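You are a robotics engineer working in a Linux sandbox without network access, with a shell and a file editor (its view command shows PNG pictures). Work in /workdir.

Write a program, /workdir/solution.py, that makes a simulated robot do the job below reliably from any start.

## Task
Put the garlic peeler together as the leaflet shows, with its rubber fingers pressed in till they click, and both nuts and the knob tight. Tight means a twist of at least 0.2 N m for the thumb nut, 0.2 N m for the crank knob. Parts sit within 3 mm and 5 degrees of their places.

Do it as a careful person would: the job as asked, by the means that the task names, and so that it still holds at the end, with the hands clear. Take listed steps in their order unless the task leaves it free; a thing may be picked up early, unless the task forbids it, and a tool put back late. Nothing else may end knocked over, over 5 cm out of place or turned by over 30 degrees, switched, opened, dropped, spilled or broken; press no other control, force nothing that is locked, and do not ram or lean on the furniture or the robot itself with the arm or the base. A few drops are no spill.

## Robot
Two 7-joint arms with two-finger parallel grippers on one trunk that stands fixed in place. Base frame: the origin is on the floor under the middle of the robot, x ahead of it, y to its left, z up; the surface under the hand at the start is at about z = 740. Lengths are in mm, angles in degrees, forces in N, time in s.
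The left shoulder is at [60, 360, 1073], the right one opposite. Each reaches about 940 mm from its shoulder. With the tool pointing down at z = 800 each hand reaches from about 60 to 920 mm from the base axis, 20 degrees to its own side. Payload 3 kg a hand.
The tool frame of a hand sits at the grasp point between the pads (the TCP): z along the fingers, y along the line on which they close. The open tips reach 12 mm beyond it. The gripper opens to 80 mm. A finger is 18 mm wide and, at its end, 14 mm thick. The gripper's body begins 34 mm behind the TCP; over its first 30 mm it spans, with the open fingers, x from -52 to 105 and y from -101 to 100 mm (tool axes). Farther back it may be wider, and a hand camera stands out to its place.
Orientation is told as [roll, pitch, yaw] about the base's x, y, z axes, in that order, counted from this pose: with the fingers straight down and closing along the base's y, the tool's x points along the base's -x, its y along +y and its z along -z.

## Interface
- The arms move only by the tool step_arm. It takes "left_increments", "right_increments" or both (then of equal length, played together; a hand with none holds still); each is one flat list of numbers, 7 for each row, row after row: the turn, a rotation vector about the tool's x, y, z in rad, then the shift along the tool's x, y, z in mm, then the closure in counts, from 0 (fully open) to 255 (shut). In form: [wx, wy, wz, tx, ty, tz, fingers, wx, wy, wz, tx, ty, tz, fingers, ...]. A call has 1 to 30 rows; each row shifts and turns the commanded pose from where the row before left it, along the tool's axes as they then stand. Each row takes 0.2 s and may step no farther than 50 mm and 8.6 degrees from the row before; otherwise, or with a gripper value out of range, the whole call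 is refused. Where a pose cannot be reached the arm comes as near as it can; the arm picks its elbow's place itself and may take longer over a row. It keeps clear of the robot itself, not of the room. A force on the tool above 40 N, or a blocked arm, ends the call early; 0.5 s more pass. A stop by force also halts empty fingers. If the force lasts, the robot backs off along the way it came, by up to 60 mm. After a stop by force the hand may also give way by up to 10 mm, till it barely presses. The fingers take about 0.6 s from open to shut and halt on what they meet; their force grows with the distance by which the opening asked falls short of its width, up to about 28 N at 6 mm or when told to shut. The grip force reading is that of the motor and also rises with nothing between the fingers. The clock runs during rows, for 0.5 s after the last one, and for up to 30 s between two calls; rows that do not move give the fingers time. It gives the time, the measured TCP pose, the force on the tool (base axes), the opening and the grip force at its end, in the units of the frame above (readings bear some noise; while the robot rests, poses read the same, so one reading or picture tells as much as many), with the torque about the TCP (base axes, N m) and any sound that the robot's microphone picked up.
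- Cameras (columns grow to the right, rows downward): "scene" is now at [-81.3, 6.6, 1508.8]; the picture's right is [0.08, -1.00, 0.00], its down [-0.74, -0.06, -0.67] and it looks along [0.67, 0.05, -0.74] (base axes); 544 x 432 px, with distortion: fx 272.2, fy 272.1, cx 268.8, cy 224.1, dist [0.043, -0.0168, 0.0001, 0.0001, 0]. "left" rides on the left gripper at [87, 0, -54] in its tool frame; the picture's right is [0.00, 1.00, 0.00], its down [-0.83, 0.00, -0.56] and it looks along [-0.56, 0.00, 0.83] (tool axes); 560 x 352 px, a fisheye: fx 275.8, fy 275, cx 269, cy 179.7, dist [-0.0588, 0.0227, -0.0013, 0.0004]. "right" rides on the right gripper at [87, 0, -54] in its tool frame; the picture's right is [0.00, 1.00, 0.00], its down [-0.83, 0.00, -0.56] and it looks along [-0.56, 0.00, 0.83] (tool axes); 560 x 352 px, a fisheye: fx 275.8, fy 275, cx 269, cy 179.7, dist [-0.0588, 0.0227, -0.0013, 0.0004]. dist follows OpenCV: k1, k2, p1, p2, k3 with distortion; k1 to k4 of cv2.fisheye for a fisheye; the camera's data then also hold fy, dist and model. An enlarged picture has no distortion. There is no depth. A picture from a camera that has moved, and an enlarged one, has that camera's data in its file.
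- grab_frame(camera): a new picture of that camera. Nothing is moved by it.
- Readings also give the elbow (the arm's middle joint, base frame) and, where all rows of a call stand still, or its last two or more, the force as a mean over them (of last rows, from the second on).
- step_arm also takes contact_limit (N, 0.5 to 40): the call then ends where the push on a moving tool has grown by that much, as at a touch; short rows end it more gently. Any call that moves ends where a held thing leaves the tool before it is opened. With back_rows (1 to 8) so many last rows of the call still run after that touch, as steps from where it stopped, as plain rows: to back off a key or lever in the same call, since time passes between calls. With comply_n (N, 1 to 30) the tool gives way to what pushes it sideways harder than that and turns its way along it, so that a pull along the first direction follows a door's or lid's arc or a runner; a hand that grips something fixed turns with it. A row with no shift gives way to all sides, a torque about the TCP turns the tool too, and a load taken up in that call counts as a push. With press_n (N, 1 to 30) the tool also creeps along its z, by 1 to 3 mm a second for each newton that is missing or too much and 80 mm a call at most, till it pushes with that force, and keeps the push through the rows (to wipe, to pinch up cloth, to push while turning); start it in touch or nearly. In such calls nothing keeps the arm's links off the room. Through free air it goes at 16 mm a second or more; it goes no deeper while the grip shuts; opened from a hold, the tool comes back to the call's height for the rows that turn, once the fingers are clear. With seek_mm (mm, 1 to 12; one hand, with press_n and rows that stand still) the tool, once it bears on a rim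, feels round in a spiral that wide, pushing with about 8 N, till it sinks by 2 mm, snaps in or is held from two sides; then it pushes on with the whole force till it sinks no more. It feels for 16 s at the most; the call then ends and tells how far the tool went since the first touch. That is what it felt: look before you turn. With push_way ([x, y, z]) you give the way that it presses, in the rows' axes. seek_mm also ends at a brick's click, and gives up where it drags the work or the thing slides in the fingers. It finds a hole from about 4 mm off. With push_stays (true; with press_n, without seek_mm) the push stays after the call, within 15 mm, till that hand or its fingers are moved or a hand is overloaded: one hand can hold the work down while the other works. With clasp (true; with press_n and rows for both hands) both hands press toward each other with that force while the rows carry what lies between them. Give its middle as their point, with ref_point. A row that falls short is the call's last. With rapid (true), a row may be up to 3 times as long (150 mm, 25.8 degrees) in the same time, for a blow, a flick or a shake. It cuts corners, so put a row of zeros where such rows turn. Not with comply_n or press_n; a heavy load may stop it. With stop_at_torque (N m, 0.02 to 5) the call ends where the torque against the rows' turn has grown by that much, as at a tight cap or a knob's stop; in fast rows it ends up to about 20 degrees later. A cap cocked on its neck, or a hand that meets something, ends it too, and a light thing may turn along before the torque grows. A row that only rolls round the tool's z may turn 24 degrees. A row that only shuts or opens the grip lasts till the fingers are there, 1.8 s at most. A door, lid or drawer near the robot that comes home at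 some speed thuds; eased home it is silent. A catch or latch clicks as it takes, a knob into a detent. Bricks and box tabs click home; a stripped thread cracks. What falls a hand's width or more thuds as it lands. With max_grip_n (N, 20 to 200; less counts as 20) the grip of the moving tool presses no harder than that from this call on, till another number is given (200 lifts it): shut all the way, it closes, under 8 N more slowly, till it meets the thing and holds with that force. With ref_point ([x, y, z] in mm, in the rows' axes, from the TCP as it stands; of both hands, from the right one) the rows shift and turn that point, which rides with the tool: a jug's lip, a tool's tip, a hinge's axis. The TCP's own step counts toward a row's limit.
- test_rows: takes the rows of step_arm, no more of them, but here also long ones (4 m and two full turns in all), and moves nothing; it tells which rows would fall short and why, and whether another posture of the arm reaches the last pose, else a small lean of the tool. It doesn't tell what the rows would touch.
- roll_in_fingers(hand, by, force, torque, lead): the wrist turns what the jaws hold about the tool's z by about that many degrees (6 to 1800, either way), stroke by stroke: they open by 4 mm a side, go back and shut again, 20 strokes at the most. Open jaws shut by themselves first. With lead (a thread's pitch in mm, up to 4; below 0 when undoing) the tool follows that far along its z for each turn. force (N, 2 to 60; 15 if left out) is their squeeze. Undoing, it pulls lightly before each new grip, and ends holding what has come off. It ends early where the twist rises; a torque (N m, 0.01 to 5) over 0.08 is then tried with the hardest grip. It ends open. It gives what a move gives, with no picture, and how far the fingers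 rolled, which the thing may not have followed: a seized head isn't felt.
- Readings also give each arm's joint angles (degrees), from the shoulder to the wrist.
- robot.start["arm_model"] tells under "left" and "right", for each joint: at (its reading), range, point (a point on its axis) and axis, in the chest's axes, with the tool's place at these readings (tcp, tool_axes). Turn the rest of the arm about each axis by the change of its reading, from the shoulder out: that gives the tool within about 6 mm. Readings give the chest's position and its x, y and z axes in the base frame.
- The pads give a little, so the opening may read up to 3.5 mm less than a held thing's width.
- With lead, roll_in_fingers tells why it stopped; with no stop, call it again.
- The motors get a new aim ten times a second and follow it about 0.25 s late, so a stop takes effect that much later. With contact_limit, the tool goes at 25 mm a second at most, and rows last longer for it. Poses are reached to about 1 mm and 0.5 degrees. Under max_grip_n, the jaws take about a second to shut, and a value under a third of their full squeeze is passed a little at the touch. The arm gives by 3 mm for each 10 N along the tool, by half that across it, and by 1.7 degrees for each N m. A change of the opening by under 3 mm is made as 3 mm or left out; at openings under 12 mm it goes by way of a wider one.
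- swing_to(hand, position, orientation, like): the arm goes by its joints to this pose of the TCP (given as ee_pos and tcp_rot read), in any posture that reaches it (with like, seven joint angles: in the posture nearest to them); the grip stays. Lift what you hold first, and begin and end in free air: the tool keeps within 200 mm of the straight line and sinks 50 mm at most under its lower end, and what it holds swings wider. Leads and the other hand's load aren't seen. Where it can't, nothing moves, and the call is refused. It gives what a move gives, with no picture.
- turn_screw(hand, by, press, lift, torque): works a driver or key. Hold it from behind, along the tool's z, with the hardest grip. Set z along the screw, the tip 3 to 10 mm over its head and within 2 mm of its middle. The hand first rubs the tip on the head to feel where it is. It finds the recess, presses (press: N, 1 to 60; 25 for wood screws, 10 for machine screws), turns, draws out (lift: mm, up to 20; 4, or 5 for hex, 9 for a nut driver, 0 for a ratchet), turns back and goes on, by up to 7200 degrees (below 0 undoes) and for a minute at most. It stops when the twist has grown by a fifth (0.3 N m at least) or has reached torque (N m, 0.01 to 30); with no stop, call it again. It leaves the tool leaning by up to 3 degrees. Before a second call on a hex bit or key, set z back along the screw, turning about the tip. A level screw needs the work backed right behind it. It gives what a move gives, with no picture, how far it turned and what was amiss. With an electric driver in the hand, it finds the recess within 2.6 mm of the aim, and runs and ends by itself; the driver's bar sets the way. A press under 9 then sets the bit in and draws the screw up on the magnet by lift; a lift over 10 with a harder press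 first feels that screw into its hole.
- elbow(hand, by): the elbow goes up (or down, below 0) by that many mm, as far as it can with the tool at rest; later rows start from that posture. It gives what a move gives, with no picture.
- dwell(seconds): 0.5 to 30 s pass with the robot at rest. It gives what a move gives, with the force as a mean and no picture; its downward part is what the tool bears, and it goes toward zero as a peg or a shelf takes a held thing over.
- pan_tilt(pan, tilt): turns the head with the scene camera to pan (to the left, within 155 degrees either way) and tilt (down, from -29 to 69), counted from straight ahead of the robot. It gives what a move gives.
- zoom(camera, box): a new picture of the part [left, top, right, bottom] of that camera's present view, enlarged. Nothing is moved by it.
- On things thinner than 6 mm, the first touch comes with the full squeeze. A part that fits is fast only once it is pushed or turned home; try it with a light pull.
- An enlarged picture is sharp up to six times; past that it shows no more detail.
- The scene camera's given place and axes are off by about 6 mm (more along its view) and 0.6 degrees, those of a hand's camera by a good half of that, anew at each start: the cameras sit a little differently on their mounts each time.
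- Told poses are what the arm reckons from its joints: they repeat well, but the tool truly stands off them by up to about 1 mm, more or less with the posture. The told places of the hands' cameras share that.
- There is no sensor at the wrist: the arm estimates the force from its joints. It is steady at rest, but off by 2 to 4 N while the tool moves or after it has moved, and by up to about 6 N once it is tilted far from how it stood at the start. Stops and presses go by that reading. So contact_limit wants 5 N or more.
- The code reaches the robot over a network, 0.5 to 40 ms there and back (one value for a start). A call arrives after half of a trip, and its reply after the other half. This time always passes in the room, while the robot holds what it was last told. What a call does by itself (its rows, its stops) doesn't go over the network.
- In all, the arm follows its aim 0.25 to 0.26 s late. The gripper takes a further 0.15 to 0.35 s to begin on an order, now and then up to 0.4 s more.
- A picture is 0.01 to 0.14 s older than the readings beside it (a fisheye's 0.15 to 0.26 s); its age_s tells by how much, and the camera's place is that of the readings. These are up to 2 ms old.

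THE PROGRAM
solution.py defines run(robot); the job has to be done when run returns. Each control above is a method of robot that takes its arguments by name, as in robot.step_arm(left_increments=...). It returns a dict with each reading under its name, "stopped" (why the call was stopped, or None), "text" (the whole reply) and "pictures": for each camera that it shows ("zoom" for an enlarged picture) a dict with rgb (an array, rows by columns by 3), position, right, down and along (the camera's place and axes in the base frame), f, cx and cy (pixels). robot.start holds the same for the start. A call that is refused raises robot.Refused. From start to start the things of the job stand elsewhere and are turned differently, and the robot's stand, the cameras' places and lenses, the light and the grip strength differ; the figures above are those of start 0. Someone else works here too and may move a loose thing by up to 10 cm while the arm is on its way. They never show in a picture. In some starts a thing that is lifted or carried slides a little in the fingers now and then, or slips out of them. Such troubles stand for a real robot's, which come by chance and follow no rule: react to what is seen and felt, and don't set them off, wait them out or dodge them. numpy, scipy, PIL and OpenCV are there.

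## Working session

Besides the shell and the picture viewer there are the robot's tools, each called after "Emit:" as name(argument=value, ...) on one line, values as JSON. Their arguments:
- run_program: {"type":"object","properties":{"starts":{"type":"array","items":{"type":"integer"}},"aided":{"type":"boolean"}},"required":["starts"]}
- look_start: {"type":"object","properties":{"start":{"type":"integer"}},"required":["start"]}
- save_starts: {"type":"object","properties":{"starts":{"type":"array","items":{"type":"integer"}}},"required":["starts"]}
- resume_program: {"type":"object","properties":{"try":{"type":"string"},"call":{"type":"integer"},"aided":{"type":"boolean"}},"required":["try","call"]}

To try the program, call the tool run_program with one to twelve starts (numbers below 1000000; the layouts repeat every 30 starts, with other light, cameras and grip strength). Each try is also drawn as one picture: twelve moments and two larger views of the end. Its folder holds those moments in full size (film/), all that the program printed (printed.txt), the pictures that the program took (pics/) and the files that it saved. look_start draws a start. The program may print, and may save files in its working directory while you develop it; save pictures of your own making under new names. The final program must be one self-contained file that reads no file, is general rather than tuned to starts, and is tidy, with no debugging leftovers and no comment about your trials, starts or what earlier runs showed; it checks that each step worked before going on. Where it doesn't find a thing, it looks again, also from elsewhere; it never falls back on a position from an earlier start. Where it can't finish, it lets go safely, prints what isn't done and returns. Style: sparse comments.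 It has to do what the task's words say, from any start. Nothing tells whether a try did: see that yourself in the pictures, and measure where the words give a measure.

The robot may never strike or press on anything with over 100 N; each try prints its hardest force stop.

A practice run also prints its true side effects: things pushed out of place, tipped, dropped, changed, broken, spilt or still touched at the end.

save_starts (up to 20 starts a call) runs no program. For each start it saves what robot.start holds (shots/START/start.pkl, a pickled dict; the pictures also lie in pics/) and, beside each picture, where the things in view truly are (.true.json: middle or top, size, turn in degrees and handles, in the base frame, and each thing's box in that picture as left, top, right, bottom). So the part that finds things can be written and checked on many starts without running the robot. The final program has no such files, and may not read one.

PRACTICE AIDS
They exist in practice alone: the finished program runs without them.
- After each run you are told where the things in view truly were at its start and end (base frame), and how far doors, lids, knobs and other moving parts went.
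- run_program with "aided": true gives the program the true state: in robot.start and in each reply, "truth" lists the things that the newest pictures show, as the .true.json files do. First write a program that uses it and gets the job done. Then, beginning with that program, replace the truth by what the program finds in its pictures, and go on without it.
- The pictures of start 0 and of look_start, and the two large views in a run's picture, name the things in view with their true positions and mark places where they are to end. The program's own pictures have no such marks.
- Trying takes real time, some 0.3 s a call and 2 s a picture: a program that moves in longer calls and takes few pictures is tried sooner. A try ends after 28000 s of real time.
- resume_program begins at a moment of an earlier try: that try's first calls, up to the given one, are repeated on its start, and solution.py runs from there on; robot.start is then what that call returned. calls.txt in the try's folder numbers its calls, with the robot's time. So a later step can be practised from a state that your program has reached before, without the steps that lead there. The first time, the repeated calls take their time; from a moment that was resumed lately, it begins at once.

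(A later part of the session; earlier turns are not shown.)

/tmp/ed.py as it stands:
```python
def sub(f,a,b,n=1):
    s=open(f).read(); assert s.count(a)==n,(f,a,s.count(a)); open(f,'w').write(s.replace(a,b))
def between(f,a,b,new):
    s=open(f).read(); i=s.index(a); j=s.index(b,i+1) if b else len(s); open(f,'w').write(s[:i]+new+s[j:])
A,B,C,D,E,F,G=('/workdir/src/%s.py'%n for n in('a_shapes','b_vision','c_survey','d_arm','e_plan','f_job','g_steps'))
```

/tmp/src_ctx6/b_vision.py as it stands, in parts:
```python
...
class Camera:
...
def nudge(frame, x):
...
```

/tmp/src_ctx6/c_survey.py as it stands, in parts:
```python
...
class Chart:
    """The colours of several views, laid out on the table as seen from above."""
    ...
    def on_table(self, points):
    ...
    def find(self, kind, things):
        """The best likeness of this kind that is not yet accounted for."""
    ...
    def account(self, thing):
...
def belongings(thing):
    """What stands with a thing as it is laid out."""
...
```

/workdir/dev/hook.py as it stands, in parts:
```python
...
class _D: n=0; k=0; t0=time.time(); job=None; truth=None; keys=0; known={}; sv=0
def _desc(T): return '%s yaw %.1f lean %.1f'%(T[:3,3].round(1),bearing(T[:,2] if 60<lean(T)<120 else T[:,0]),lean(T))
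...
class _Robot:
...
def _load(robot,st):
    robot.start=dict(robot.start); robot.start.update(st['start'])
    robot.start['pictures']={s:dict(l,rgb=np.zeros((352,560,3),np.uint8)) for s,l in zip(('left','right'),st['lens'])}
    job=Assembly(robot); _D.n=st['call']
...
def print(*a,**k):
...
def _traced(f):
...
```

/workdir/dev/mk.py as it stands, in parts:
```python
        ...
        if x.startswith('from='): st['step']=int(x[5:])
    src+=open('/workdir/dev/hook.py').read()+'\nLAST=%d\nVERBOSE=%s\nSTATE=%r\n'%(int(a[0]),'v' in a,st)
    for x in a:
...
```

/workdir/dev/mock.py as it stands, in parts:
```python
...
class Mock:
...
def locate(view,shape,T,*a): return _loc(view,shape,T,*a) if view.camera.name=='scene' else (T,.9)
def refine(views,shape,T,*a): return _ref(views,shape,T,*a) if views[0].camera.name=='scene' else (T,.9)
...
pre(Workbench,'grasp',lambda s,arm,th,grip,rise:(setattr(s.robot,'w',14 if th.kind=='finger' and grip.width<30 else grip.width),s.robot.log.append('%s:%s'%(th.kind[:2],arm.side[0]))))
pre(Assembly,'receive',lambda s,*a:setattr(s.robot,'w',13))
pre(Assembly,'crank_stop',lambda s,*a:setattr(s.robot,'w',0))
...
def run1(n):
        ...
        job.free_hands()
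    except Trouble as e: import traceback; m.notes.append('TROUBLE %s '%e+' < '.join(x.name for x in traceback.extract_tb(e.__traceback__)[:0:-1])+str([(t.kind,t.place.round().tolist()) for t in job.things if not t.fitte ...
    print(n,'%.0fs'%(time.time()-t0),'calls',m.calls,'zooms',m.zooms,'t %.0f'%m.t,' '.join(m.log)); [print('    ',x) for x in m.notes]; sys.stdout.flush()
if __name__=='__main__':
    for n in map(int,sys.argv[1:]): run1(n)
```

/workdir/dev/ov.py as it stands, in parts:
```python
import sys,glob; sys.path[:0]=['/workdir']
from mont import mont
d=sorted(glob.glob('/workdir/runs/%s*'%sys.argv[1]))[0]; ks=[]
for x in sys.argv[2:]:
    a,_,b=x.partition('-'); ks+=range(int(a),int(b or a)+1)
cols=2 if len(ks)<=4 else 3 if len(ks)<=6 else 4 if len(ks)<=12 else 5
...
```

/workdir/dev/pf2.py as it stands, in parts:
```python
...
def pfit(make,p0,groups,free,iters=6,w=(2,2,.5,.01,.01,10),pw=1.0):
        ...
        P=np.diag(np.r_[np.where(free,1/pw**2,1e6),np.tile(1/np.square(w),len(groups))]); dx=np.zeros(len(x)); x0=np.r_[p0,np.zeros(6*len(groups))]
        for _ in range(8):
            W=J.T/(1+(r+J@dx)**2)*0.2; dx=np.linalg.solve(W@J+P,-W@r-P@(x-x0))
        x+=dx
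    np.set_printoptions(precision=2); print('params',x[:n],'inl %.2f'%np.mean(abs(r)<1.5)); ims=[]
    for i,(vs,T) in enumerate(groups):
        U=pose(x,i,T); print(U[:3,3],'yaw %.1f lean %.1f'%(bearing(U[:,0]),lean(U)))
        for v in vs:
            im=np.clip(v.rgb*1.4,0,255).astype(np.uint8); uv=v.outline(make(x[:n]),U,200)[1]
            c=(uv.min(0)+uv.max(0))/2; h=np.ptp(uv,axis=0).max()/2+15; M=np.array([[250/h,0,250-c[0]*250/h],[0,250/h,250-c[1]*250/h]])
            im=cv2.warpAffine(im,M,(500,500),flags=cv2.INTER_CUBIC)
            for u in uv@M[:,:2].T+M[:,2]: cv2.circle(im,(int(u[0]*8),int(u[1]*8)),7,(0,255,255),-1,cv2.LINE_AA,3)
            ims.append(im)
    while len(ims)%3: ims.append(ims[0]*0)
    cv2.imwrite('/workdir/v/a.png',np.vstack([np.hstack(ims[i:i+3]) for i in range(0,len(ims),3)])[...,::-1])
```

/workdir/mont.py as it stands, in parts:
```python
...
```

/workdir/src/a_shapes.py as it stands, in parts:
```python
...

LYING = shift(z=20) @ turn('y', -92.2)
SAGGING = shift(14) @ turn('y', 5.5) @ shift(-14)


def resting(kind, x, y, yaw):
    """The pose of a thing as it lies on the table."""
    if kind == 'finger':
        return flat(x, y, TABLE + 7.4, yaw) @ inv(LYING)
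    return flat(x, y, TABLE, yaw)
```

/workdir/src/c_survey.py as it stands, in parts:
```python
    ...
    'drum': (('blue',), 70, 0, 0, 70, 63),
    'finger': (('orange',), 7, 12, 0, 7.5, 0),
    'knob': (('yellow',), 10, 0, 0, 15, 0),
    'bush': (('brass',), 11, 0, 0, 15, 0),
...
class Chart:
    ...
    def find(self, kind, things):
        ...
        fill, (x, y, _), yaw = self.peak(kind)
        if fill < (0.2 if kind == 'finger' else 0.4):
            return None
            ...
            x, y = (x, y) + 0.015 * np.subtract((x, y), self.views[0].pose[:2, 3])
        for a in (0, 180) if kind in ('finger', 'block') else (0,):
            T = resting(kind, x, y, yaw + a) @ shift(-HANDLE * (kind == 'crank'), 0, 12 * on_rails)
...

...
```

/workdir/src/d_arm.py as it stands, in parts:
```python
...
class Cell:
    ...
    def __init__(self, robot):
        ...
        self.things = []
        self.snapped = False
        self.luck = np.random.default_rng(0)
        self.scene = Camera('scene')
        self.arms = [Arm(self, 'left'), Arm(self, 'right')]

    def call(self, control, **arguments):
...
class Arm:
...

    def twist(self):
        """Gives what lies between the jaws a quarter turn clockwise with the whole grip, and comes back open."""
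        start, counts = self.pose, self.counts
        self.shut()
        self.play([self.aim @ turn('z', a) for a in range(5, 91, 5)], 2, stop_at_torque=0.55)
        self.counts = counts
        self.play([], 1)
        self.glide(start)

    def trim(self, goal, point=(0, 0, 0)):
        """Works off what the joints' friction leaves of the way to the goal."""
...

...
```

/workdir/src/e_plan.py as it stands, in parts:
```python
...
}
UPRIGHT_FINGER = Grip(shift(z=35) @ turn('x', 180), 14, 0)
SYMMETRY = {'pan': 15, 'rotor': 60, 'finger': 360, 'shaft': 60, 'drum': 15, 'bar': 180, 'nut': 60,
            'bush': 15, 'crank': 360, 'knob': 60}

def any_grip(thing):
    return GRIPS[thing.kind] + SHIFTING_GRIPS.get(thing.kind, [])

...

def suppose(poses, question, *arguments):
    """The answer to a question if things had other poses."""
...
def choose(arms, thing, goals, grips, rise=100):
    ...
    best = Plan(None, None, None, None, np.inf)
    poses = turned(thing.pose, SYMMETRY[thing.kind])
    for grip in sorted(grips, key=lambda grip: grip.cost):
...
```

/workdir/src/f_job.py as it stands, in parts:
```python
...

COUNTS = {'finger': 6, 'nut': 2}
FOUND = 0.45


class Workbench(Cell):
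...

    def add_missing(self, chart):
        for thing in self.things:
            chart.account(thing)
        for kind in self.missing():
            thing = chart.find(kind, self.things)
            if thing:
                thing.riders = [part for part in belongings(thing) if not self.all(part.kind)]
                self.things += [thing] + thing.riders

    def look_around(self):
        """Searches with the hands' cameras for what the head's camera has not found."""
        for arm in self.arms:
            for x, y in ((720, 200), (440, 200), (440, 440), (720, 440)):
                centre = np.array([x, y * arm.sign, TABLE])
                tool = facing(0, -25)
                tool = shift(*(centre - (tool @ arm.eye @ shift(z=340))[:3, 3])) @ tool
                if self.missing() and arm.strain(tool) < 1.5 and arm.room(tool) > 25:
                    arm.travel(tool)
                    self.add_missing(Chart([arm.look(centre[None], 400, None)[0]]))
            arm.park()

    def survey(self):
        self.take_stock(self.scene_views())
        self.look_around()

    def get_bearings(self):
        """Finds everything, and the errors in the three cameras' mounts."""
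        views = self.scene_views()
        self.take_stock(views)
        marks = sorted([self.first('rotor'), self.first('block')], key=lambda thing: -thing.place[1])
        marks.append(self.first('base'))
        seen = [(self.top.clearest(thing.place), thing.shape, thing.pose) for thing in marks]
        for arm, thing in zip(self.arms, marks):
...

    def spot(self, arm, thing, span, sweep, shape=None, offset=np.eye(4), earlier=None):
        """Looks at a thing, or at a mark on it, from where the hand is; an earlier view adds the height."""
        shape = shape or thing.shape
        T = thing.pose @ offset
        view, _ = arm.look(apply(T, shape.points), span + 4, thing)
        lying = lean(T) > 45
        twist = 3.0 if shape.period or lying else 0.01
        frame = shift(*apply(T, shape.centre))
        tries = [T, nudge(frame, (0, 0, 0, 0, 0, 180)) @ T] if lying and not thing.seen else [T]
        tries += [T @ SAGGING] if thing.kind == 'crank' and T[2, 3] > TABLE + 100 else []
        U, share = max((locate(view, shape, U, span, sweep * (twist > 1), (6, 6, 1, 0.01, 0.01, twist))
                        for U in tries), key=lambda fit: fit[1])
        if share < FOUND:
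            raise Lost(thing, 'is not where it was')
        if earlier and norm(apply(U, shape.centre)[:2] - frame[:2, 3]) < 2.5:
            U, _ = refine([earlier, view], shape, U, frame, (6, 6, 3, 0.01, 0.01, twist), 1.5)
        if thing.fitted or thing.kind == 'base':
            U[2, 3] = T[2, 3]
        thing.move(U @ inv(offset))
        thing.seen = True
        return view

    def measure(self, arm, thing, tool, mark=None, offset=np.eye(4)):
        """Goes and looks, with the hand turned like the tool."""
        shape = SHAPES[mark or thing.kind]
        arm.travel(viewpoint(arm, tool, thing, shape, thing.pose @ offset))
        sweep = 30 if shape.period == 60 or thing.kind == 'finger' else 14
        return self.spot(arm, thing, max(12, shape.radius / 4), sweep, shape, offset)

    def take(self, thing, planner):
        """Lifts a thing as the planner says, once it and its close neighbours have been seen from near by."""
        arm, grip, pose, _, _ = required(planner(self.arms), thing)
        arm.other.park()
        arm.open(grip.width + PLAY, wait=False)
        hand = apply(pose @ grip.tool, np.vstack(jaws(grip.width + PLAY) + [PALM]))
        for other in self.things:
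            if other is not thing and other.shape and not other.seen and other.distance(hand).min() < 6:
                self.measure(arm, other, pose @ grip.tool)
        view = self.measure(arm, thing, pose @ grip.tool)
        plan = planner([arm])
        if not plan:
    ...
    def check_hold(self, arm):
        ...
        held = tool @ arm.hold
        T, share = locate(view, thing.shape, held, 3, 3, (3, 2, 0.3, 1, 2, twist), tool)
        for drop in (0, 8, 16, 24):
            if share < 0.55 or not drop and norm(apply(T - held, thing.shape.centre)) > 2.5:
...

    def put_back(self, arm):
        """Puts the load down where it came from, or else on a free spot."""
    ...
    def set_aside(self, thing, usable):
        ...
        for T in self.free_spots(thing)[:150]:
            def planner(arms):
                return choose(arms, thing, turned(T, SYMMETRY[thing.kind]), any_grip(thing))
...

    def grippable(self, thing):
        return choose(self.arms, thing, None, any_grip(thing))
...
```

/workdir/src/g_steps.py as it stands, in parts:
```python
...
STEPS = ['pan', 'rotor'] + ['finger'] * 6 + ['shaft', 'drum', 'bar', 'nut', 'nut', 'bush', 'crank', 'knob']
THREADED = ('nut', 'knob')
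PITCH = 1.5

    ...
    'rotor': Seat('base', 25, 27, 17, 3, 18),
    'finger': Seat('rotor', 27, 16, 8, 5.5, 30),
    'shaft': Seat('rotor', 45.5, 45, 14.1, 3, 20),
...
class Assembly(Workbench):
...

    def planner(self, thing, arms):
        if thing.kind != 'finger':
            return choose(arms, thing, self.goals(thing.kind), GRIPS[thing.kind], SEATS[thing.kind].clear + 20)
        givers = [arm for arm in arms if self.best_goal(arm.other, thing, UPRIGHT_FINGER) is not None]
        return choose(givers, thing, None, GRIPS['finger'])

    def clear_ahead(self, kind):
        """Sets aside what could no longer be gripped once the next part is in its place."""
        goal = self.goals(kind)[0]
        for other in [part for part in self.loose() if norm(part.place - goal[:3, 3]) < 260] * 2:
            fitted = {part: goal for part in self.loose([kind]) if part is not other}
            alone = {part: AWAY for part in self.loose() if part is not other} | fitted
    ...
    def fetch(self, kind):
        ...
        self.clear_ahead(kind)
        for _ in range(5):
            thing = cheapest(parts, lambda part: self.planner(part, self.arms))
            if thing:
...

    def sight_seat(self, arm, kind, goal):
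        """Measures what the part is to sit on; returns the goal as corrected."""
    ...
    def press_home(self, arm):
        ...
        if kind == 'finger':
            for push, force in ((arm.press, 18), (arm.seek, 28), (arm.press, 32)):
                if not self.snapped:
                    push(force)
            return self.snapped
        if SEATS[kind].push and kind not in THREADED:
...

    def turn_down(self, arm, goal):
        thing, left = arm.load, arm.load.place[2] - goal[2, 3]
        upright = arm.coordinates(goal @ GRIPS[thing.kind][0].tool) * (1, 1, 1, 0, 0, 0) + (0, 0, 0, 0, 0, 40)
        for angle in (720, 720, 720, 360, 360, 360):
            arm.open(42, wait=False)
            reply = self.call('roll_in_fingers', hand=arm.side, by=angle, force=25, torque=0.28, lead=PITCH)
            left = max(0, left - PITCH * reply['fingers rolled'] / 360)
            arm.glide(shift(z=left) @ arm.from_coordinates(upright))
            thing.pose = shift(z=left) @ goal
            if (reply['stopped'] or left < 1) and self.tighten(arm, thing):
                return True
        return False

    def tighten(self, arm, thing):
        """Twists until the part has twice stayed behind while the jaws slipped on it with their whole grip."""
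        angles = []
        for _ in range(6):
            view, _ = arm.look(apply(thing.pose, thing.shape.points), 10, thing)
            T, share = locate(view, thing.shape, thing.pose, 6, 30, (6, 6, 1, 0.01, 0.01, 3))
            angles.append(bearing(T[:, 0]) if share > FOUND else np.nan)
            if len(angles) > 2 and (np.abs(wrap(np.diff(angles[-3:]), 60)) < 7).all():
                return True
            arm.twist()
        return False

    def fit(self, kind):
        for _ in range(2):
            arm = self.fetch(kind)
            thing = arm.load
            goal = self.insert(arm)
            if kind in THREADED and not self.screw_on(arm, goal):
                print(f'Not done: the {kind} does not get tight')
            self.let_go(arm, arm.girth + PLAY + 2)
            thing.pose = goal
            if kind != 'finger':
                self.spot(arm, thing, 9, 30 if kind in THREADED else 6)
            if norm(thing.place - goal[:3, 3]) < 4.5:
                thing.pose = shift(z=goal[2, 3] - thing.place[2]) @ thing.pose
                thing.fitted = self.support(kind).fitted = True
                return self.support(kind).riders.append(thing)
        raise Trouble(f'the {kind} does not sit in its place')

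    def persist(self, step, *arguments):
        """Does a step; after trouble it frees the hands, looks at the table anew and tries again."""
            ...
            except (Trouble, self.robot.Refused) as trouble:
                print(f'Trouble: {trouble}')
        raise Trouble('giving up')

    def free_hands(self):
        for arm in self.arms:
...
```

```bash
cd /workdir && python dev/lg.py 029_start11 'finger has slid in the hand.\) ' 24 0 200 | head -26; python dev/ov.py 029_start11 78-83 164 136
```

```text
..
 [75] r check_hold finger 0.92 d[ 1. -0.5 0. ] r[-0.1 -0.8 -1.1] -> [472.2 -5.6 818. ] yaw 89.4 lean 46.4
 [76] l receive finger 0.88 d[ 1. -1.7 -0.1] r[ 0.5 0.5 -0. ] -> [470. -4.4 817. ] yaw 89.5 lean 45.9
 [77] l receive finger 0.99 d[ 0.3 0.1 -1.2] r[ 0.1 -0.1 -0. ] -> [470.1 -3.3 817.6] yaw 89.5 lean 46.0
 both 0.91 d[ 0.1 -0.1 -0.1] -> [470. -3.3 817.7] yaw 89.5 lean 46.3
 #361 t681 l {c8} p[469.3 21.5 841.5] e[-0.7 0.1 -0.2] F[4 1 4] w27.8 
 [78] l check_hold finger 0.62 d[ 0.5 -0.2 0.3] r[-0.2 -1.4 0.1] -> [470.4 -2.4 817.6] yaw 89.3 lean 47.6
 #369 t694 elbow l {hand: left by: 400} p[469.9 21.8 842.2] e[-0.1 0.4 0.5] F[1 1 3] w12.4 [10 21 25 134 91 29 -143] 
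 TRUTH {name: rubber finger, centre: [639.0, 90.0, 843.0], yaw: -52.0, tilt: 1, foot_top_z: [823.0, 863.0]}
 [79] l spot rotor 0.89 d[-1.3 1.9 -0.5] r[ 0. -0. 6.3] -> [629.7 108.9 764.5] yaw 91.6
 [80] l check_hold finger 0.44 d[ 1.5 -0. 0.2] r[-0.1 -1.9 0.6] -> [592.8 129. 782.3] yaw 120.9 lean 1.8
 [81] l check_hold finger 0.72 d[-5.1 3.9 0. ] r[ 0.4 -0. -4.8] -> [593.9 126.8 778.6] yaw 121.4 lean 4.8
 TRUTH {name: rubber finger, centre: [665.0, 89.0, 790.0], yaw: 120.0, tilt: 3, foot_top_z: [769.0, 810.0]}
 #377 t707 l {c9} p[591.0 132.7 809.6] e[0.2 0.6 5.3] F[2 -1 5] w12.2 CONTACT@9
 > lower left [-0.1 0.4 4.4] tilt 0.0 F[2.5, -1.0, 4.7]
 #378 t709 l {c18} p[591.5 132.3 809.4] e[0.5 -0.4 14.8] F[2 0 5] w12.2 CONTACT@8
 TRUTH {name: rubber finger, centre: [629.0, 68.0, 790.0], yaw: 54.0, tilt: 4, foot_top_z: [769.0, 810.0]}
 #379 t726 l {press_n: 28 seek_mm: 3 } p[595.0 131.1 808.8] e[3.5 -1.2 -0.6] F[-3 3 11] w12.4 the left tool went since the first touch: [3.7 -1.1 -0.3]
 #380 t730 l {c32} p[599.1 123.7 804.1] e[4.1 -7.4 17.3] F[2 0 8] w12.4 CONTACT@16
 > pressed snap False z -1.0 F[1.7, -0.1, 7.8]
 [82] l check_hold finger 0.29 d[-3. 0.1 0. ] r[ 0.3 -0.2 0.1] -> [604.7 117.7 781.3] yaw 121.2 lean 1.4
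 [83] l check_hold finger 0.51 d[-1.1 -5.6 -0.2] r[ 0.6 -0.2 -26.7] -> [593.9 134.7 788.4] yaw 121.6 lean 25.7
 [84] l check_hold finger 0.36 d[-5.1 -6.6 0. ] r[-0.7 -0.1 12.2] -> [610.9 108.5 782.2] yaw 121.2 lean 13.4
 [85] l check_hold finger 0.30 d[-7.9 -5.9 0.5] r[-0.8 0.1 9.1] -> [611.5 106.9 773.1] yaw 121.1 lean 10.2
 [86] l check_hold finger 0.29 d[ -1.2 -10. 0. ] r[ -0.4 0.1 -16.1] -> [594.5 135. 768.1] yaw 121.4 lean 15.1
 !! Trouble(the finger has slid in the hand) check_hold:1313 < insert:1545 < fit:1631
```

View /workdir/v/a.png

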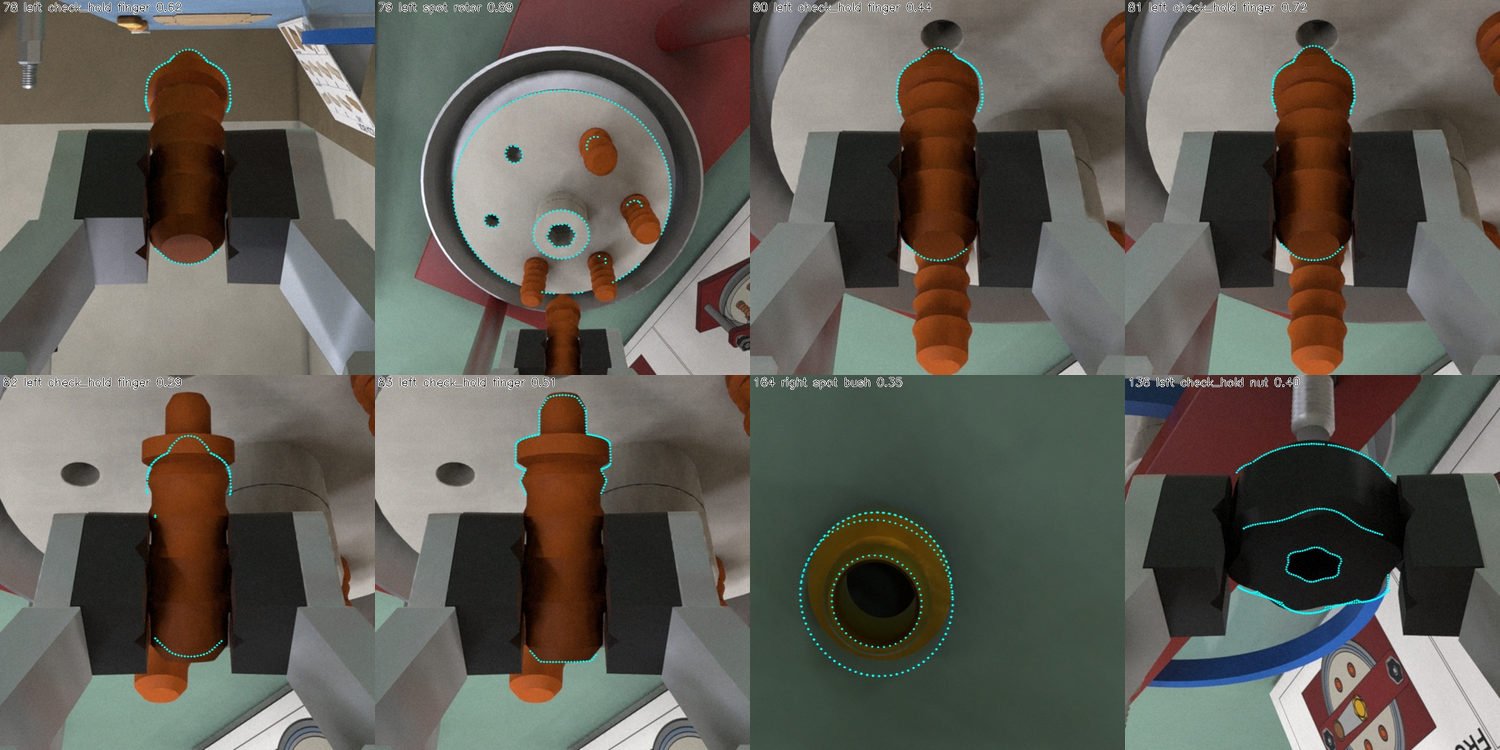

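```bash
cd /workdir && cat > /tmp/e.py <<'EOF'
exec(open('/tmp/ed.py').read())
between(D,"    def twist(self):","    def trim(",'''    def twist(self):
        """Gives what lies between the jaws a quarter turn with the whole grip; tells whether the torque ended it."""
        counts = self.counts
        self.shut()
        free = self.play([self.aim @ turn('z', a) for a in range(5, 91, 5)], 2, stop_at_torque=0.55)
        self.counts = counts
        self.play([], 1)
        return not free

''')
sub(F,"""        T, share = locate(view, thing.shape, held, 3, 3, (3, 2, 0.3, 1, 2, twist), tool)
""","""        sweep = 30 if thing.kind in THREADED else 3
        T, share = locate(view, thing.shape, held, 3, sweep, (3, 2, 0.3, 1, 2, twist), tool)
        held = held @ turn('z', bearing((inv(held) @ T)[:, 0])) if thing.kind in THREADED else held
""")
sub(G,"THREADED = ('nut', 'knob')\n","")
sub(F,"COUNTS = {'finger': 6, 'nut': 2}\n","COUNTS = {'finger': 6, 'nut': 2}\nTHREADED = ('nut', 'knob')\n")
sub(G,"Seat('rotor', 27, 16, 8, 5.5, 30)","Seat('rotor', 27, 16, 8, 2, 30)")
sub(G,"""            for push, force in ((arm.press, 18), (arm.seek, 28), (arm.press, 32)):
                if not self.snapped:
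                    push(force)
""","""            for force in (18, 31):
                if not self.snapped:
                    arm.press(force)
""")
between(G,"    def turn_down(","    def persist(",'''    def turn_down(self, arm, goal):
        thing, left = arm.load, arm.load.place[2] - goal[2, 3]
        upright = arm.coordinates(goal @ GRIPS[thing.kind][0].tool) * (1, 1, 1, 0, 0, 0) + (0, 0, 0, 0, 0, 40)
        upright = shift(*-goal[:3, 3]) @ arm.from_coordinates(upright)
        for angle in (720, 720, 720, 360, 360, 360):
            arm.open(42, wait=False)
            reply = self.call('roll_in_fingers', hand=arm.side, by=angle, force=25, torque=0.28, lead=PITCH)
            left = max(0, left - PITCH * reply['fingers rolled'] / 360)
            thing.pose = shift(*thing.place[:2], goal[2, 3] + left)
            arm.glide(shift(*thing.place) @ upright)
            if (reply['stopped'] or left < 1) and self.tighten(arm, thing, upright):
                return left < 3
        return False

    def tighten(self, arm, thing, upright):
        """Twists until, twice running, the torque has risen or the part has stayed behind the slipping jaws."""
        firm, stopped, before = 0, False, np.nan
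        for _ in range(7):
            view, _ = arm.look(apply(thing.pose, thing.shape.points), 10, thing)
            T, share = locate(view, thing.shape, thing.pose, 6, 30, (6, 6, 0.5, 0.01, 0.01, 3))
            angle = bearing(T[:, 0]) if share > FOUND else np.nan
            firm = firm + 1 if stopped or abs(wrap(angle - before, 60)) < 11 else 0
            if share > FOUND:
                thing.pose = flat(*T[:2, 3], thing.place[2], angle)
            if firm == 2:
                return True
            arm.trim(shift(*thing.place) @ upright)
            stopped, before = arm.twist(), angle
            arm.glide(shift(*thing.place) @ upright)
        return False

    def fit(self, kind):
        arm = self.fetch(kind)
        thing = arm.load
        goal = self.insert(arm)
        if kind in THREADED and not self.screw_on(arm, goal):
            print(f'Not done: the {kind} does not get tight')
        self.let_go(arm, arm.girth + PLAY + 2)
        if kind not in THREADED:
            thing.pose = goal
        if kind not in THREADED and kind != 'finger':
            self.spot(arm, thing, 9, 6)
            if norm(thing.place - goal[:3, 3]) > 4.5:
                return self.fit(kind)
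        thing.pose = shift(z=goal[2, 3] - thing.place[2]) @ thing.pose
        thing.fitted = self.support(kind).fitted = True
        self.support(kind).riders.append(thing)

''')
EOF
python /tmp/e.py && python dev/mk.py 16 && python dev/st.py 029 && grep -h -B3 -A6 "slipped" runs/027*/log.txt runs/019*/log.txt runs/019*/printed.txt runs/02[56]*/log.txt 2>/dev/null | cut -c1-220 | head -40
```

```text
calibr block 16 med 0.99 low  | dmax 19.4
calibr rotor 16 med 0.96 low  | dmax 19.2
check_ bar 8 med 0.91 low  | dmax 1.3
check_ bush 7 med 0.97 low  | dmax 1.7
check_ crank 6 med 0.74 low 0.63(029_14:139) 0.68(029_9:139) | dmax 1.0
check_ drum 10 med 0.98 low  | dmax 4.6
check_ finger 90 med 0.69 low 0.20(029_14:86) 0.29(029_11:82) 0.29(029_11:86) | dmax 10.1
check_ knob 6 med 0.94 low  | dmax 0.9
check_ nut 22 med 0.86 low 0.20(029_11:140) 0.22(029_11:139) 0.31(029_11:137) | dmax 9.2
check_ pan 8 med 0.84 low  | dmax 4.2
check_ rotor 8 med 0.86 low  | dmax 1.4
check_ shaft 8 med 0.85 low  | dmax 0.7
receiv finger 50 med 0.97 low  | dmax 2.6
spot bar 18 med 0.92 low  
spot base 4 med 0.86 low  
spot bearing 3 med 0.71 low  
spot block 4 med 1.00 low  
spot boss 8 med 0.91 low  
spot bush 17 med 0.91 low 0.34(029_11:167) 0.34(029_11:165) 0.35(029_11:164) 
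spot crank 12 med 0.69 low 0.37(029_12:147) 0.40(029_9:142) 0.41(029_14:140) 
spot drum 16 med 0.97 low  
spot finger 117 med 0.93 low 0.25(029_12:81) 0.26(029_12:55) 0.26(029_9:41) 
spot knob 9 med 0.81 low 0.16(029_9:173) 0.62(029_12:160) 0.67(029_14:153) 
spot nut 26 med 0.81 low 0.69(029_14:119) 
spot pan 14 med 0.83 low 0.07(029_11:11) 
spot rotor 45 med 0.95 low  
spot shaft 18 med 0.89 low  
spot stud 20 med 0.85 low 0.59(029_14:106) 0.64(029_9:107) 0.66(029_14:107) 
tighte knob 36 med 0.65 low 0.09(029_9:168) 0.09(029_9:163) 0.10(029_9:169) | dmax 8.6
tighte nut 33 med 0.84 low  | dmax 2.2
      both 0.95 d[ 0.1 -0.  -0.1] -> [ 693.6 -195.3  740.9] yaw -151.9 lean 0.0
  #489 t849  l {'contact_limit': 9} p[662.1 -135.9 811.9] e[0.1 0.2 0.2] F[1 -2 -1] w14.8  
  #492 t853  l  p[662.5 -136.4 837.2] e[0.5 -0.3 0.5] F[1 -2 -1] w0.0  stopped in row 5 (left hand): the held thing left the tool; the commanded pose is now the measured one
  !! Lost('the drum slipped out of the fingers') check_load:832 < play:822 < slide:843 < grasp:1281 < g:1740 < take:1261 < fetch:1458 < fit:1611
Trouble: the drum slipped out of the fingers
  TRUTH {'name': 'peeling drum', 'centre': [697.0, -196.0, 776.0], 'yaw': 51.0, 'tilt': 0, 'foot_top_z': [740.0, 813.0]}
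  #496 t864 dwell r {'seconds': 0.5} p[249.9 -699.8 1099.9] e[-0.1 0.2 -0.1] F[-1 0 -1] w24.0  
  > things [('leaflet', [809, 208]), ('bar', [570, -31]), ('block', [435, -85]), ('drum', [697, -198]), ('knob', [359, -103]), ('bush', [432, 194]), ('nut', [444, 258]), ('nut', [541, 416]), ('crank', [523, 577])] missin
  [109] l spot drum share 0.97 d[-0.2  0.8  0.8] r[-0. -0.  0.] -> [ 697.1 -196.8  740.8] yaw -1.1 lean 0.0
  [110] l spot drum share 0.96 d[-0.1  0.1 -0.2] r[-0.  0. -0.] -> [ 697.  -196.7  740.7] yaw -151.1 lean 0.0
      both 0.97 d[ 0.1 -0.   0. ] -> [ 697.1 -196.7  740.7] yaw -151.1 lean 0.0
--
    self.check_load()
    ~~~~~~~~~~~~~~~^^
  File "solution.py", line 798, in check_load
    raise Lost(thing, 'slipped out of the fingers')
<run_path>.Lost: the bar slipped out of the fingers

--
    self.check_load()
    ~~~~~~~~~~~~~~~^^
  File "solution.py", line 798, in check_load
    raise Lost(thing, 'slipped out of the fingers')
<run_path>.Lost: the bar slipped out of the fingers
```

```bash
cd /workdir && cat > /tmp/e.py <<'EOF'
exec(open('/tmp/ed.py').read())
# ---- shapes
between(A,"LYING = shift(z=20)",None,'''LYING = shift(z=20) @ turn('y', -92.2)
SAGGING = shift(14) @ turn('y', 5.5) @ shift(-14)
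# how a part may lie after a fall, and the round section by which it is picked up then: a point on its axis, its width
TUMBLES = {
    'shaft': ([turn('y', 90)], (0, 0, 24), 14),
    'nut': ([turn('x', 90), turn('x', 180)], (0, 0, 14), 27),
    'knob': ([turn('x', 90), turn('x', 180)], (0, 0, 15), 27),
    'bush': ([turn('x', 90), turn('x', 68), turn('x', 180)], (0, 0, 17), 28),
    'crank': ([turn('x', 90), turn('x', -90), turn('y', 152)], (HANDLE, 0, 36), 22),
}


def resting(kind, x, y, yaw):
    """The pose of a thing as it lies on the table."""
    if kind in ('finger', 'shaft'):
        return flat(x, y, TABLE + 7.4, yaw) @ inv(LYING) @ shift(z=-24 * (kind == 'shaft'))
    return flat(x, y, TABLE, yaw)


def set_down(thing, T):
    """The thing, turned like T, on the table over the origin."""
    cloud = apply(T, thing.cloud)
    return shift(*-(cloud.min(0) + cloud.max(0))[:2] / 2, TABLE - cloud[:, 2].min()) @ T


def toppled(thing):
    return thing.kind in TUMBLES and lean(thing.pose) > 45
''')
# ---- survey
sub(C,"""    'finger': (('orange',), 7, 12, 0, 7.5, 0),
""","""    'shaft': (('grey', 'white'), 7, 33, 0, 7, 0),
    'finger': (('orange',), 7, 12, 0, 7.5, 0),
""")
sub(C,"if kind in ('finger', 'block') else","if kind in ('finger', 'shaft', 'block') else")
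sub(C,"(0.2 if kind == 'finger' else 0.4)","(0.2 if kind in ('finger', 'shaft') else 0.4)")
# ---- plan
sub(E,"UPRIGHT_FINGER = Grip(shift(z=35) @ turn('x', 180), 14, 0)\n","""# lying parts that are passed to the other hand, and its grip from their top
FROM_THE_TOP = {kind: Grip(shift(z=z) @ turn('x', 180), 14, 0) for kind, z in (('finger', 35), ('shaft', 62))}
""")
between(E,"def any_grip(","def suppose(",'''def tumbled_pinches(thing, pitches, yaws=(0,)):
    """Across a toppled part, with the hand's back toward the part's top."""
    _, point, width = TUMBLES[thing.kind]
    x, y, z = apply(thing.pose, point)
    heading = bearing(thing.pose[:, 2 if lean(thing.pose) < 165 else 0])
    frame = flat(x, y, max(z, thing.bounds[0, 2] + 14.5), heading)
    return pinches(0, 0, width, yaws, pitches, inv(thing.pose) @ frame)


def any_grip(thing):
    if toppled(thing):
        return tumbled_pinches(thing, (0, 15, -12, 30), (0, 180))
    return GRIPS[thing.kind] + SHIFTING_GRIPS.get(thing.kind, [])


def turned(T, step):
    return [T @ turn('z', a) for a in range(0, 360, step)]


def alike(thing, T):
    """The poses in which the thing looks and stands as it does in T."""
    return turned(T, SYMMETRY[thing.kind]) if abs(T[2, 2]) > 0.96 or lean(T) < 45 else [T]


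''')
sub(E,"poses = turned(thing.pose, SYMMETRY[thing.kind])","poses = alike(thing, thing.pose)")
# ---- job
sub(D,"""        self.snapped = False
""","""        self.strayed = set()
        self.snapped = False
""")
between(F,"    def add_missing(","    def get_bearings(",'''    def add_missing(self, chart):
        for thing in self.things:
            chart.account(thing)
        for kind in self.missing():
            thing = (kind != 'shaft' or kind in self.strayed) and chart.find(kind, self.things)
            if thing:
                self.things.append(thing)
                self.add_belongings(thing, self.strayed)

    def add_belongings(self, thing, but=()):
        thing.riders = [part for part in belongings(thing) if not self.all(part.kind) and part.kind not in but]
        self.things += thing.riders

    def look_around(self):
        """Searches with the hands' cameras for what the head's camera has not found."""
        for arm in self.arms:
            for x, y in ((720, 200), (440, 200), (440, 440), (720, 440)):
                centre = np.array([x, y * arm.sign, TABLE])
                tool = facing(0, -25)
                tool = shift(*(centre - (tool @ arm.eye @ shift(z=340))[:3, 3])) @ tool
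                if self.missing() and arm.strain(tool) < 1.5 and arm.room(tool) > 25:
                    arm.travel(tool)
                    self.add_missing(Chart([arm.look(centre[None], 400, None)[0]]))
            arm.park()
        if self.all('block') and not self.all('shaft'):
            self.add_belongings(self.first('block'))

    def survey(self):
        self.take_stock(self.scene_views())
        self.look_around()

''')
between(F,"    def spot(","    def measure(",'''    def spot(self, arm, thing, span, sweep, shape=None, offset=np.eye(4), earlier=None):
        """Looks at a thing, or at a mark on it, from where the hand is; an earlier view adds the height."""
        shape = shape or thing.shape
        T = thing.pose @ offset
        stray = thing.kind in self.strayed and thing in self.loose()
        doubt = stray and not thing.seen
        view, _ = arm.look(apply(T, shape.points), span + (shape.radius / 2 + 15 if doubt else 4), thing)
        lying = 45 < lean(T) < 165
        twist = 3.0 if shape.period or lying else 0.01
        frame = shift(*apply(T, shape.centre))
        tries = [T, nudge(frame, (0, 0, 0, 0, 0, 180)) @ T] if lying and not thing.seen else [T]
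        tries += [T @ SAGGING] if thing.kind == 'crank' and T[2, 3] > TABLE + 100 else []
        U, share = max((locate(view, shape, U, span, sweep * (twist > 1), (6, 6, 1, 0.01, 0.01, twist))
                        for U in tries), key=lambda fit: fit[1])
        if doubt and share < 0.88:
            U, share = max((U, share + 0.06), self.examine(view, thing), key=lambda fit: fit[1])
        if share < FOUND:
            raise Lost(thing, 'is not where it was')
        if earlier and norm(apply(U, shape.centre)[:2] - frame[:2, 3]) < (6 if stray else 2.5):
            tilt = 2.0 if stray else 0.01
            U, _ = refine([earlier, view], shape, U, frame, (6, 6, 3, tilt, tilt, twist), 3 if stray else 1.5)
        if thing.fitted or thing.kind == 'base':
            U[2, 3] = T[2, 3]
        thing.move(U @ inv(offset))
        thing.seen = True
        return view

    def examine(self, view, thing):
        """Fits a part that may have fallen: whichever way up, on the table or on top of something."""
        shape = thing.shape
        stances, anchor, _ = TUMBLES.get(thing.kind, ([], shape.centre, 0))
        anchor = anchor if thing.kind == 'crank' else shape.centre
        seen_at = apply(thing.pose, anchor)
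        ray = self.head - seen_at
        fits = []
        for height in (0, 9, 18, 27):
            for T in stances + [thing.pose if thing.kind not in TUMBLES else np.eye(4)]:
                T = shift(z=height) @ set_down(thing, T)
                point = apply(T, anchor)
                point = np.append(seen_at[:2] + ray[:2] / ray[2] * (point[2] - seen_at[2]) - point[:2], 0)
                T = shift(*point) @ T
                sweep = min(shape.period / 2, 14 if thing.kind == 'bar' else 180) if abs(T[2, 2]) > 0.96 else 180
                fits.append(locate(view, shape, T, 16, sweep, (6, 6, 4, 3, 3, 3), shift(*apply(T, anchor))))
            if max(share for _, share in fits) > 0.75:
                break
        return max(fits, key=lambda fit: fit[1])

''')
sub(D,"""        self.scene = Camera('scene')
""","""        self.scene = Camera('scene')
        self.head = np.array(robot.start['pictures']['scene']['position'])
""")
sub(F,"sweep = 30 if thing.kind in THREADED else 3\n","spins = thing.kind in THREADED or thing.kind == 'shaft' and 'shaft' in self.strayed\n")
sub(F,"locate(view, thing.shape, held, 3, sweep, (3, 2,","locate(view, thing.shape, held, 3, 30 if spins else 3, (3, 2,")
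sub(F,"if thing.kind in THREADED else held","if spins else held")
between(F,"    def put_back(","    def grippable(",'''    def put_anywhere(self, arm, stance):
        """Lets the load go just over a free spot, turned like the stance; it may fall over there."""
        thing = arm.load
        for T in self.free_spots(thing, stance, 45):
            if effort(arm, shift(z=3) @ T @ inv(arm.hold), arm.girth + PLAY, thing, 100) < 2:
                self.put_down(arm, shift(z=3) @ T)
                return self.strayed.add(thing.kind)
        self.put_down(arm, thing.origin)

    def put_back(self, arm):
        """Puts the load down where it came from, or else on a free spot."""
        thing = arm.load
        _, goal = easiest(arm, alike(thing, thing.origin), Grip(inv(arm.hold), arm.girth, 0), thing)
        if goal is not None:
            self.put_down(arm, goal)
        else:
            self.put_anywhere(arm, turn('y', 35) if thing.kind in FROM_THE_TOP else facing(0) @ arm.hold)

    def free_spots(self, thing, stance, step):
        """Poses on the bare table, the roomiest and handiest first."""
        spots = []
        for yaw in range(0, 360, step):
            T = set_down(thing, turn('z', yaw) @ stance)
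            area = apply(T, thing.cloud[::2])
            for x in range(300, 721, 30):
                for y in range(-420, 421, 30):
                    gap = self.gap(area + (x, y, 0), [thing])
                    if gap > 10 and self.top.on_table(ring(thing.radius + 30, TABLE, x, y)):
                        cost = np.hypot(x - 480, y) / 400 + norm(thing.place[:2] - (x, y)) / 800 - gap / 40
                        spots.append((cost + 0.25 * self.luck.random(), shift(x, y) @ T))
        return [T for _, T in sorted(spots, key=lambda spot: spot[0])]

    def set_aside(self, thing, usable):
        """Moves a thing to a free spot at which it is usable."""
        arms = [arm for arm in self.arms if choose([arm], thing, None, any_grip(thing))]
        if not arms:
            return self.make_room(thing)
        stance = thing.pose if toppled(thing) else np.eye(4) if thing.kind != 'finger' else inv(LYING)
        for T in self.free_spots(thing, stance, 45 if len(alike(thing, stance)) < 3 else 360)[:200]:
            def planner(arms):
                return choose(arms, thing, alike(thing, T), any_grip(thing))

            then = suppose({thing: T}, usable)
            if then and then.cost < (4.5 if toppled(thing) else 2) and planner(arms):
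                plan = self.take(thing, planner)
                return plan and self.put_down(plan.arm, plan.goal @ plan.grip.tool @ plan.arm.hold)
        raise Trouble(f'there is no spot for the {thing.kind}')

''')
# ---- steps
between(G,"    def planner(","    def clear_ahead(",'''    def planner(self, thing, arms):
        """How to take a part: to fit it, to pass it to the other hand, or to tip it up."""
        kind = thing.kind
        if lean(thing.pose) < 45 and kind != 'finger':
            return choose(arms, thing, self.goals(kind), GRIPS[kind], SEATS[kind].clear + 20)
        if kind not in FROM_THE_TOP:
            return choose(arms, thing, None, tumbled_pinches(thing, (48, 43)))
        givers = [arm for arm in arms if self.best_goal(arm.other, thing, FROM_THE_TOP[kind]) is not None]
        return choose(givers, thing, None, GRIPS[kind] if kind == 'finger' else tumbled_pinches(thing, (0,)))

''')
between(G,"        for _ in range(5):\n            thing = cheapest","    def sight_seat(",'''        for _ in range(8):
            thing = cheapest(parts, lambda part: self.planner(part, self.arms))
            if not thing:
                thing = cheapest(parts, self.grippable) or parts[0]
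                self.set_aside(thing, lambda: self.planner(thing, self.arms))
                continue
            plan = self.take(thing, lambda arms: self.planner(thing, arms))
            if plan and lean(thing.pose) < 45:
                return plan.arm
            if plan and kind in FROM_THE_TOP:
                return self.hand_over(plan.arm)
            if plan:
                self.put_anywhere(plan.arm, facing(0, -24) @ plan.arm.hold)
        raise Trouble(f'the {kind} is out of reach')

    def hand_over(self, giver):
        """Passes a part that lay flat to the other hand, which takes it from its top."""
        taker, thing = giver.other, giver.load
        grip = FROM_THE_TOP[thing.kind]
        for z, x in [(z, x) for z in range(830, 980, 30) for x in (470, 430, 510)]:
            offer = shift(x, 0, z) @ facing(-90 * giver.sign, -45)
            reach = offer @ giver.hold @ grip.tool
            if giver.room(offer) > 15 and min(self.clearance(reach @ shift(*back), 30, [thing])
                                              for back in ((0, 0, 0), (-45, 0, -70))) > 15:
                break
        giver.travel(offer)
        self.check_hold(giver)
        thing.pose = giver.pose @ giver.hold
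        taker.open(28, wait=False)
        taker.travel(thing.pose @ grip.tool @ shift(z=-130))
        try:
            self.receive(taker, thing, grip)
        except Trouble:
            taker.open(28)
            taker.withdraw(100)
            taker.park()
            raise
        giver.open(28)
        taker.load = thing
        giver.withdraw(120)
        giver.park()
        return taker

    def receive(self, taker, thing, grip):
        reach, views = thing.pose @ grip.tool, []
        for back in ((-45, 0, -70), (0, 0, -30)):
            taker.glide(reach @ shift(*back), 30)
            views.append(taker.look(apply(thing.pose, thing.shape.points), 8, thing)[0])
            thing.pose, share = locate(views[-1], thing.shape, thing.pose, 4, 0, (3, 3, 1.5, 1, 1, 0.01), reach)
            if share < FOUND:
                raise Trouble(f'the {thing.kind} is not seen by the other hand')
        thing.pose, _ = refine(views, thing.shape, thing.pose, reach, (3, 3, 3, 2, 2, 0.01), 1.5)
        reach = thing.pose @ grip.tool
        taker.glide(reach @ shift(z=-22))
        taker.trim(reach @ shift(z=-22))
        if not taker.slide(reach[:3, 3] - taker.pose[:3, 3], 4, contact_limit=8):
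            raise Trouble('the hands met')
        taker.hold = inv(taker.pose) @ thing.pose
        taker.shut()
        if taker.width < 8:
            raise Trouble(f'the other hand missed the {thing.kind}')

''')
sub(F,"spins = thing.kind in THREADED or thing.kind == 'shaft' and 'shaft' in self.strayed\n","spins = thing.kind in THREADED or thing.kind == 'shaft' and lean(thing.origin) > 45 and lean(arm.hold) > 150\n")
between(G,"    def fit(","    def persist(",'''    def fit(self, kind):
        for _ in range(2):
            arm = self.fetch(kind)
            thing = arm.load
            goal = self.insert(arm)
            if kind in THREADED and not self.screw_on(arm, goal):
                print(f'Not done: the {kind} does not get tight')
            self.let_go(arm, arm.girth + PLAY + 2)
            if kind not in THREADED:
                thing.pose = goal
            if kind in THREADED or kind == 'finger' or self.sits(arm, thing):
                thing.pose = shift(z=goal[2, 3] - thing.place[2]) @ thing.pose
                thing.fitted = self.support(kind).fitted = True
                return self.support(kind).riders.append(thing)
        raise Trouble(f'the {kind} does not sit in its place')

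    def sits(self, arm, thing):
        place = thing.place
        self.spot(arm, thing, 9, 6)
        return norm(thing.place - place) < 4.5

''')
sub(G,"""                print(f'Trouble: {trouble}')
""","""                print(f'Trouble: {trouble}')
                if isinstance(trouble, Lost):
                    self.strayed.add(trouble.thing.kind)
""")
H='/workdir/dev/hook.py'
sub(H,"robot.start['pictures']={s:dict(l,rgb=np.zeros((352,560,3),np.uint8)) for s,l in zip(('left','right'),st['lens'])}","robot.start['pictures']={s:dict(l,rgb=np.zeros((352,560,3),np.uint8)) for s,l in zip(('left','right'),st['lens'])}; robot.start['pictures']['scene']=dict(position=[-81,7,1509])")
EOF
python /tmp/e.py && cat > dev/x_drop.py <<'EOF'

def run(robot):
    robot=_Robot(robot); job=_D.job=Assembly(robot); job.persist(_traced(job.get_bearings)); job.clear_ahead=lambda kind: None
    x=job.first('base').place[1]; rng=np.random.default_rng(int(abs(x)*10))
    kinds=list(rng.permutation(['nut','bush','knob','shaft','crank','nut']))
    for kind in kinds*2:
        try:
            print('== drop',kind,'t %.0f'%job.reading['t'],'real %.0f'%(time.time()-_D.t0))
            if time.time()-_D.t0>1500: break
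            got=[]
            job.persist(_traced(lambda: got.append(job.fetch(kind))))
            arm=got[0]; job.check_hold(arm); th=arm.load
            print('held',kind,_desc(arm.hold))
            for T in job.free_spots(th,np.eye(4),360):
                tool=shift(*T[:2,3],TABLE+(60 if kind!='shaft' else 85))@facing(rng.uniform(-40,40),rng.choice([-50,-70,60]),rng.choice([0,25,-25]))@shift()
                tool=shift(z=max(0,TABLE+15-apply(tool,PALM)[:,2].min()))@tool
                if arm.strain(tool)<1.5 and arm.room(tool)>12: break
            arm.travel(tool); arm.open(60); arm.withdraw(60); job.strayed.add(kind); job.free_hands(); job.survey()
            job.persist(_traced(lambda: got.append(job.fetch(kind))))
            arm=got[-1]; job.check_hold(arm); print('RECOVERED',kind,_desc(arm.hold)); job.put_back(arm)
            job.strayed.add(kind); job.free_hands(); job.survey()
        except Exception:
            print('FAILED',kind,traceback.format_exc()[-300:])
            try: job.free_hands(); job.survey()
            except Exception: print('no free hands'); break
_persist=Assembly.persist
def _p2(self,step,*a):
    for attempt in range(2):
        try:
            if attempt: self.free_hands(); self.survey()
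            return step(*a)
        except (Trouble,self.robot.Refused) as e:
            print('Trouble:',e)
            if isinstance(e,Lost): self.strayed.add(e.thing.kind)
    raise Trouble('giving up')
Assembly.persist=_p2
EOF
sed -i "s/pre(Assembly,'receive'/pre(Assembly,'receive'/" dev/mock.py; python dev/mk.py 16 dev/x_drop.py && (timeout 280 python dev/mock.py 1 & timeout 280 python dev/mock.py 12; wait)
```

```text
12 63s calls 475 zooms 141 t 1012 pa:l ro:r fi:r fi:l fi:r fi:r PUT fi:l fi:r PUT fi:l dr:r PUT fi:r PUT fi:l sh:l dr:r ba:l nu:r nu:r bu:l cr:l kn:l
     HIT left -1 at [613.   1. 844.] in slide<press<press_home<insert
     HIT left -2 at [613.   1. 841.] in slide<let_go
1 74s calls 506 zooms 142 t 1065 pa:l ro:r fi:r fi:r fi:l fi:l PUT fi:l fi:l PUT fi:l dr:r PUT fi:r PUT fi:l sh:l ba:r PUT bu:r PUT dr:r ba:l nu:r nu:r bu:r cr:l kn:l
```

```bash
cd /workdir && cat > dev/mock2.py <<'EOF'
src=open('/workdir/dev/mock.py').read(); exec(src[:src.index("if __name__")])
import traceback
def run2(n):
    m=Mock(n); m.log=[]; job=m.job=Assembly(m); job.get_bearings(); job.clear_ahead=lambda k:None
    for kind in ('nut','bush','knob','shaft','crank'):
        th=job.loose([kind])[0]; home=th.pose
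        for other in job.loose([kind])[1:]: job.things.remove(other)
        for S in TUMBLES[kind][0]:
            t0=time.time(); m.log=[]; m.notes=[]
            th.pose=job.free_spots(th,S,45)[7]; th.seen=False; job.strayed.add(kind)
            try:
                arm=job.fetch(kind); r='ok %s lean %.0f'%(arm.side,lean(arm.hold))
                if kind=='shaft': job.put_back(arm); r+=' put %.0f'%lean(th.pose)
            except Trouble as e: r='TROUBLE %s '%e+' < '.join(x.name for x in traceback.extract_tb(e.__traceback__)[:0:-1])
            for a in job.arms: a.load=None; a.park()
            print(n,kind,'%.0f'%lean(S),r,' '.join(m.log),'%.0fs'%(time.time()-t0),m.notes); sys.stdout.flush()
        th.pose=home
for n in map(int,sys.argv[1:]): run2(n)
EOF
(timeout 400 python dev/mock2.py 1 & timeout 400 python dev/mock2.py 14; wait) 2>&1 | cut -c1-260 | sort -s -k1,1n
```

```text
1 nut 90 ok left lean 180 nu:r PUT nu:r PUT nu:l 3s []
1 nut 180 ok left lean 180 nu:l PUT nu:r PUT nu:r PUT nu:r PUT nu:r PUT nu:l 7s []
1 bush 90 ok right lean 180 bu:l PUT bu:r PUT bu:r 4s []
1 bush 68 ok left lean 168 bu:l PUT bu:l 3s []
1 bush 180 ok right lean 180 bu:r PUT bu:r PUT bu:r PUT bu:r PUT bu:r 6s []
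1 knob 90 ok right lean 180 kn:r PUT kn:l PUT kn:r 4s []
1 knob 180 ok left lean 180 kn:r PUT kn:r PUT kn:l PUT kn:l PUT kn:l PUT kn:r PUT kn:l 8s []
1 shaft 90 ok right lean 180 put 35 sh:r PUT sh:l PUT 3s []
1 crank 90 TROUBLE the crank is out of reach make_room < set_aside < fetch  1s []
1 crank 90 ok left lean 180 cr:r PUT cr:r PUT cr:l 4s []
1 crank 152 ok right lean 180 cr:l PUT cr:r PUT cr:l PUT cr:r PUT cr:r 6s ['HIT right -0 at [ 521. -101.  816.] in slide<grasp<take', 'HIT right -6 at [ 519. -171.  789.] in slide<let_go<put_down<put_anywhere', 'HIT left -1 at [ 521. -169.  813.] in slide<gras
14 nut 90 ok right lean 180 nu:l PUT nu:r 2s []
14 nut 180 ok right lean 180 nu:l PUT nu:l PUT nu:l PUT nu:l PUT nu:r 5s []
14 bush 90 ok left lean 180 bu:l PUT bu:l 2s []
14 bush 68 ok left lean 180 bu:r PUT bu:l 2s []
14 bush 180 ok right lean 180 bu:r PUT bu:l PUT bu:l PUT bu:l PUT bu:r 6s []
14 knob 90 ok right lean 180 kn:r PUT kn:r 2s []
14 knob 180 ok left lean 180 kn:r PUT kn:l PUT kn:r PUT kn:r PUT kn:l 5s []
14 shaft 90 ok left lean 180 put 35 sh:r PUT 2s []
14 crank 90 ok left lean 180 cr:l PUT cr:l PUT cr:l 3s []
14 crank 90 ok left lean 180 cr:l PUT cr:l PUT cr:l PUT cr:l 4s []
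14 crank 152 ok left lean 180 cr:l PUT cr:l PUT cr:l PUT cr:l 4s ['HIT left -0 at [499. 281. 816.] in slide<grasp<take', 'HIT left -6 at [558. 270. 789.] in slide<let_go<put_down<put_anywhere', 'HIT left -4 at [555. 270. 795.] in slide<grasp<take<set_aside', '
```

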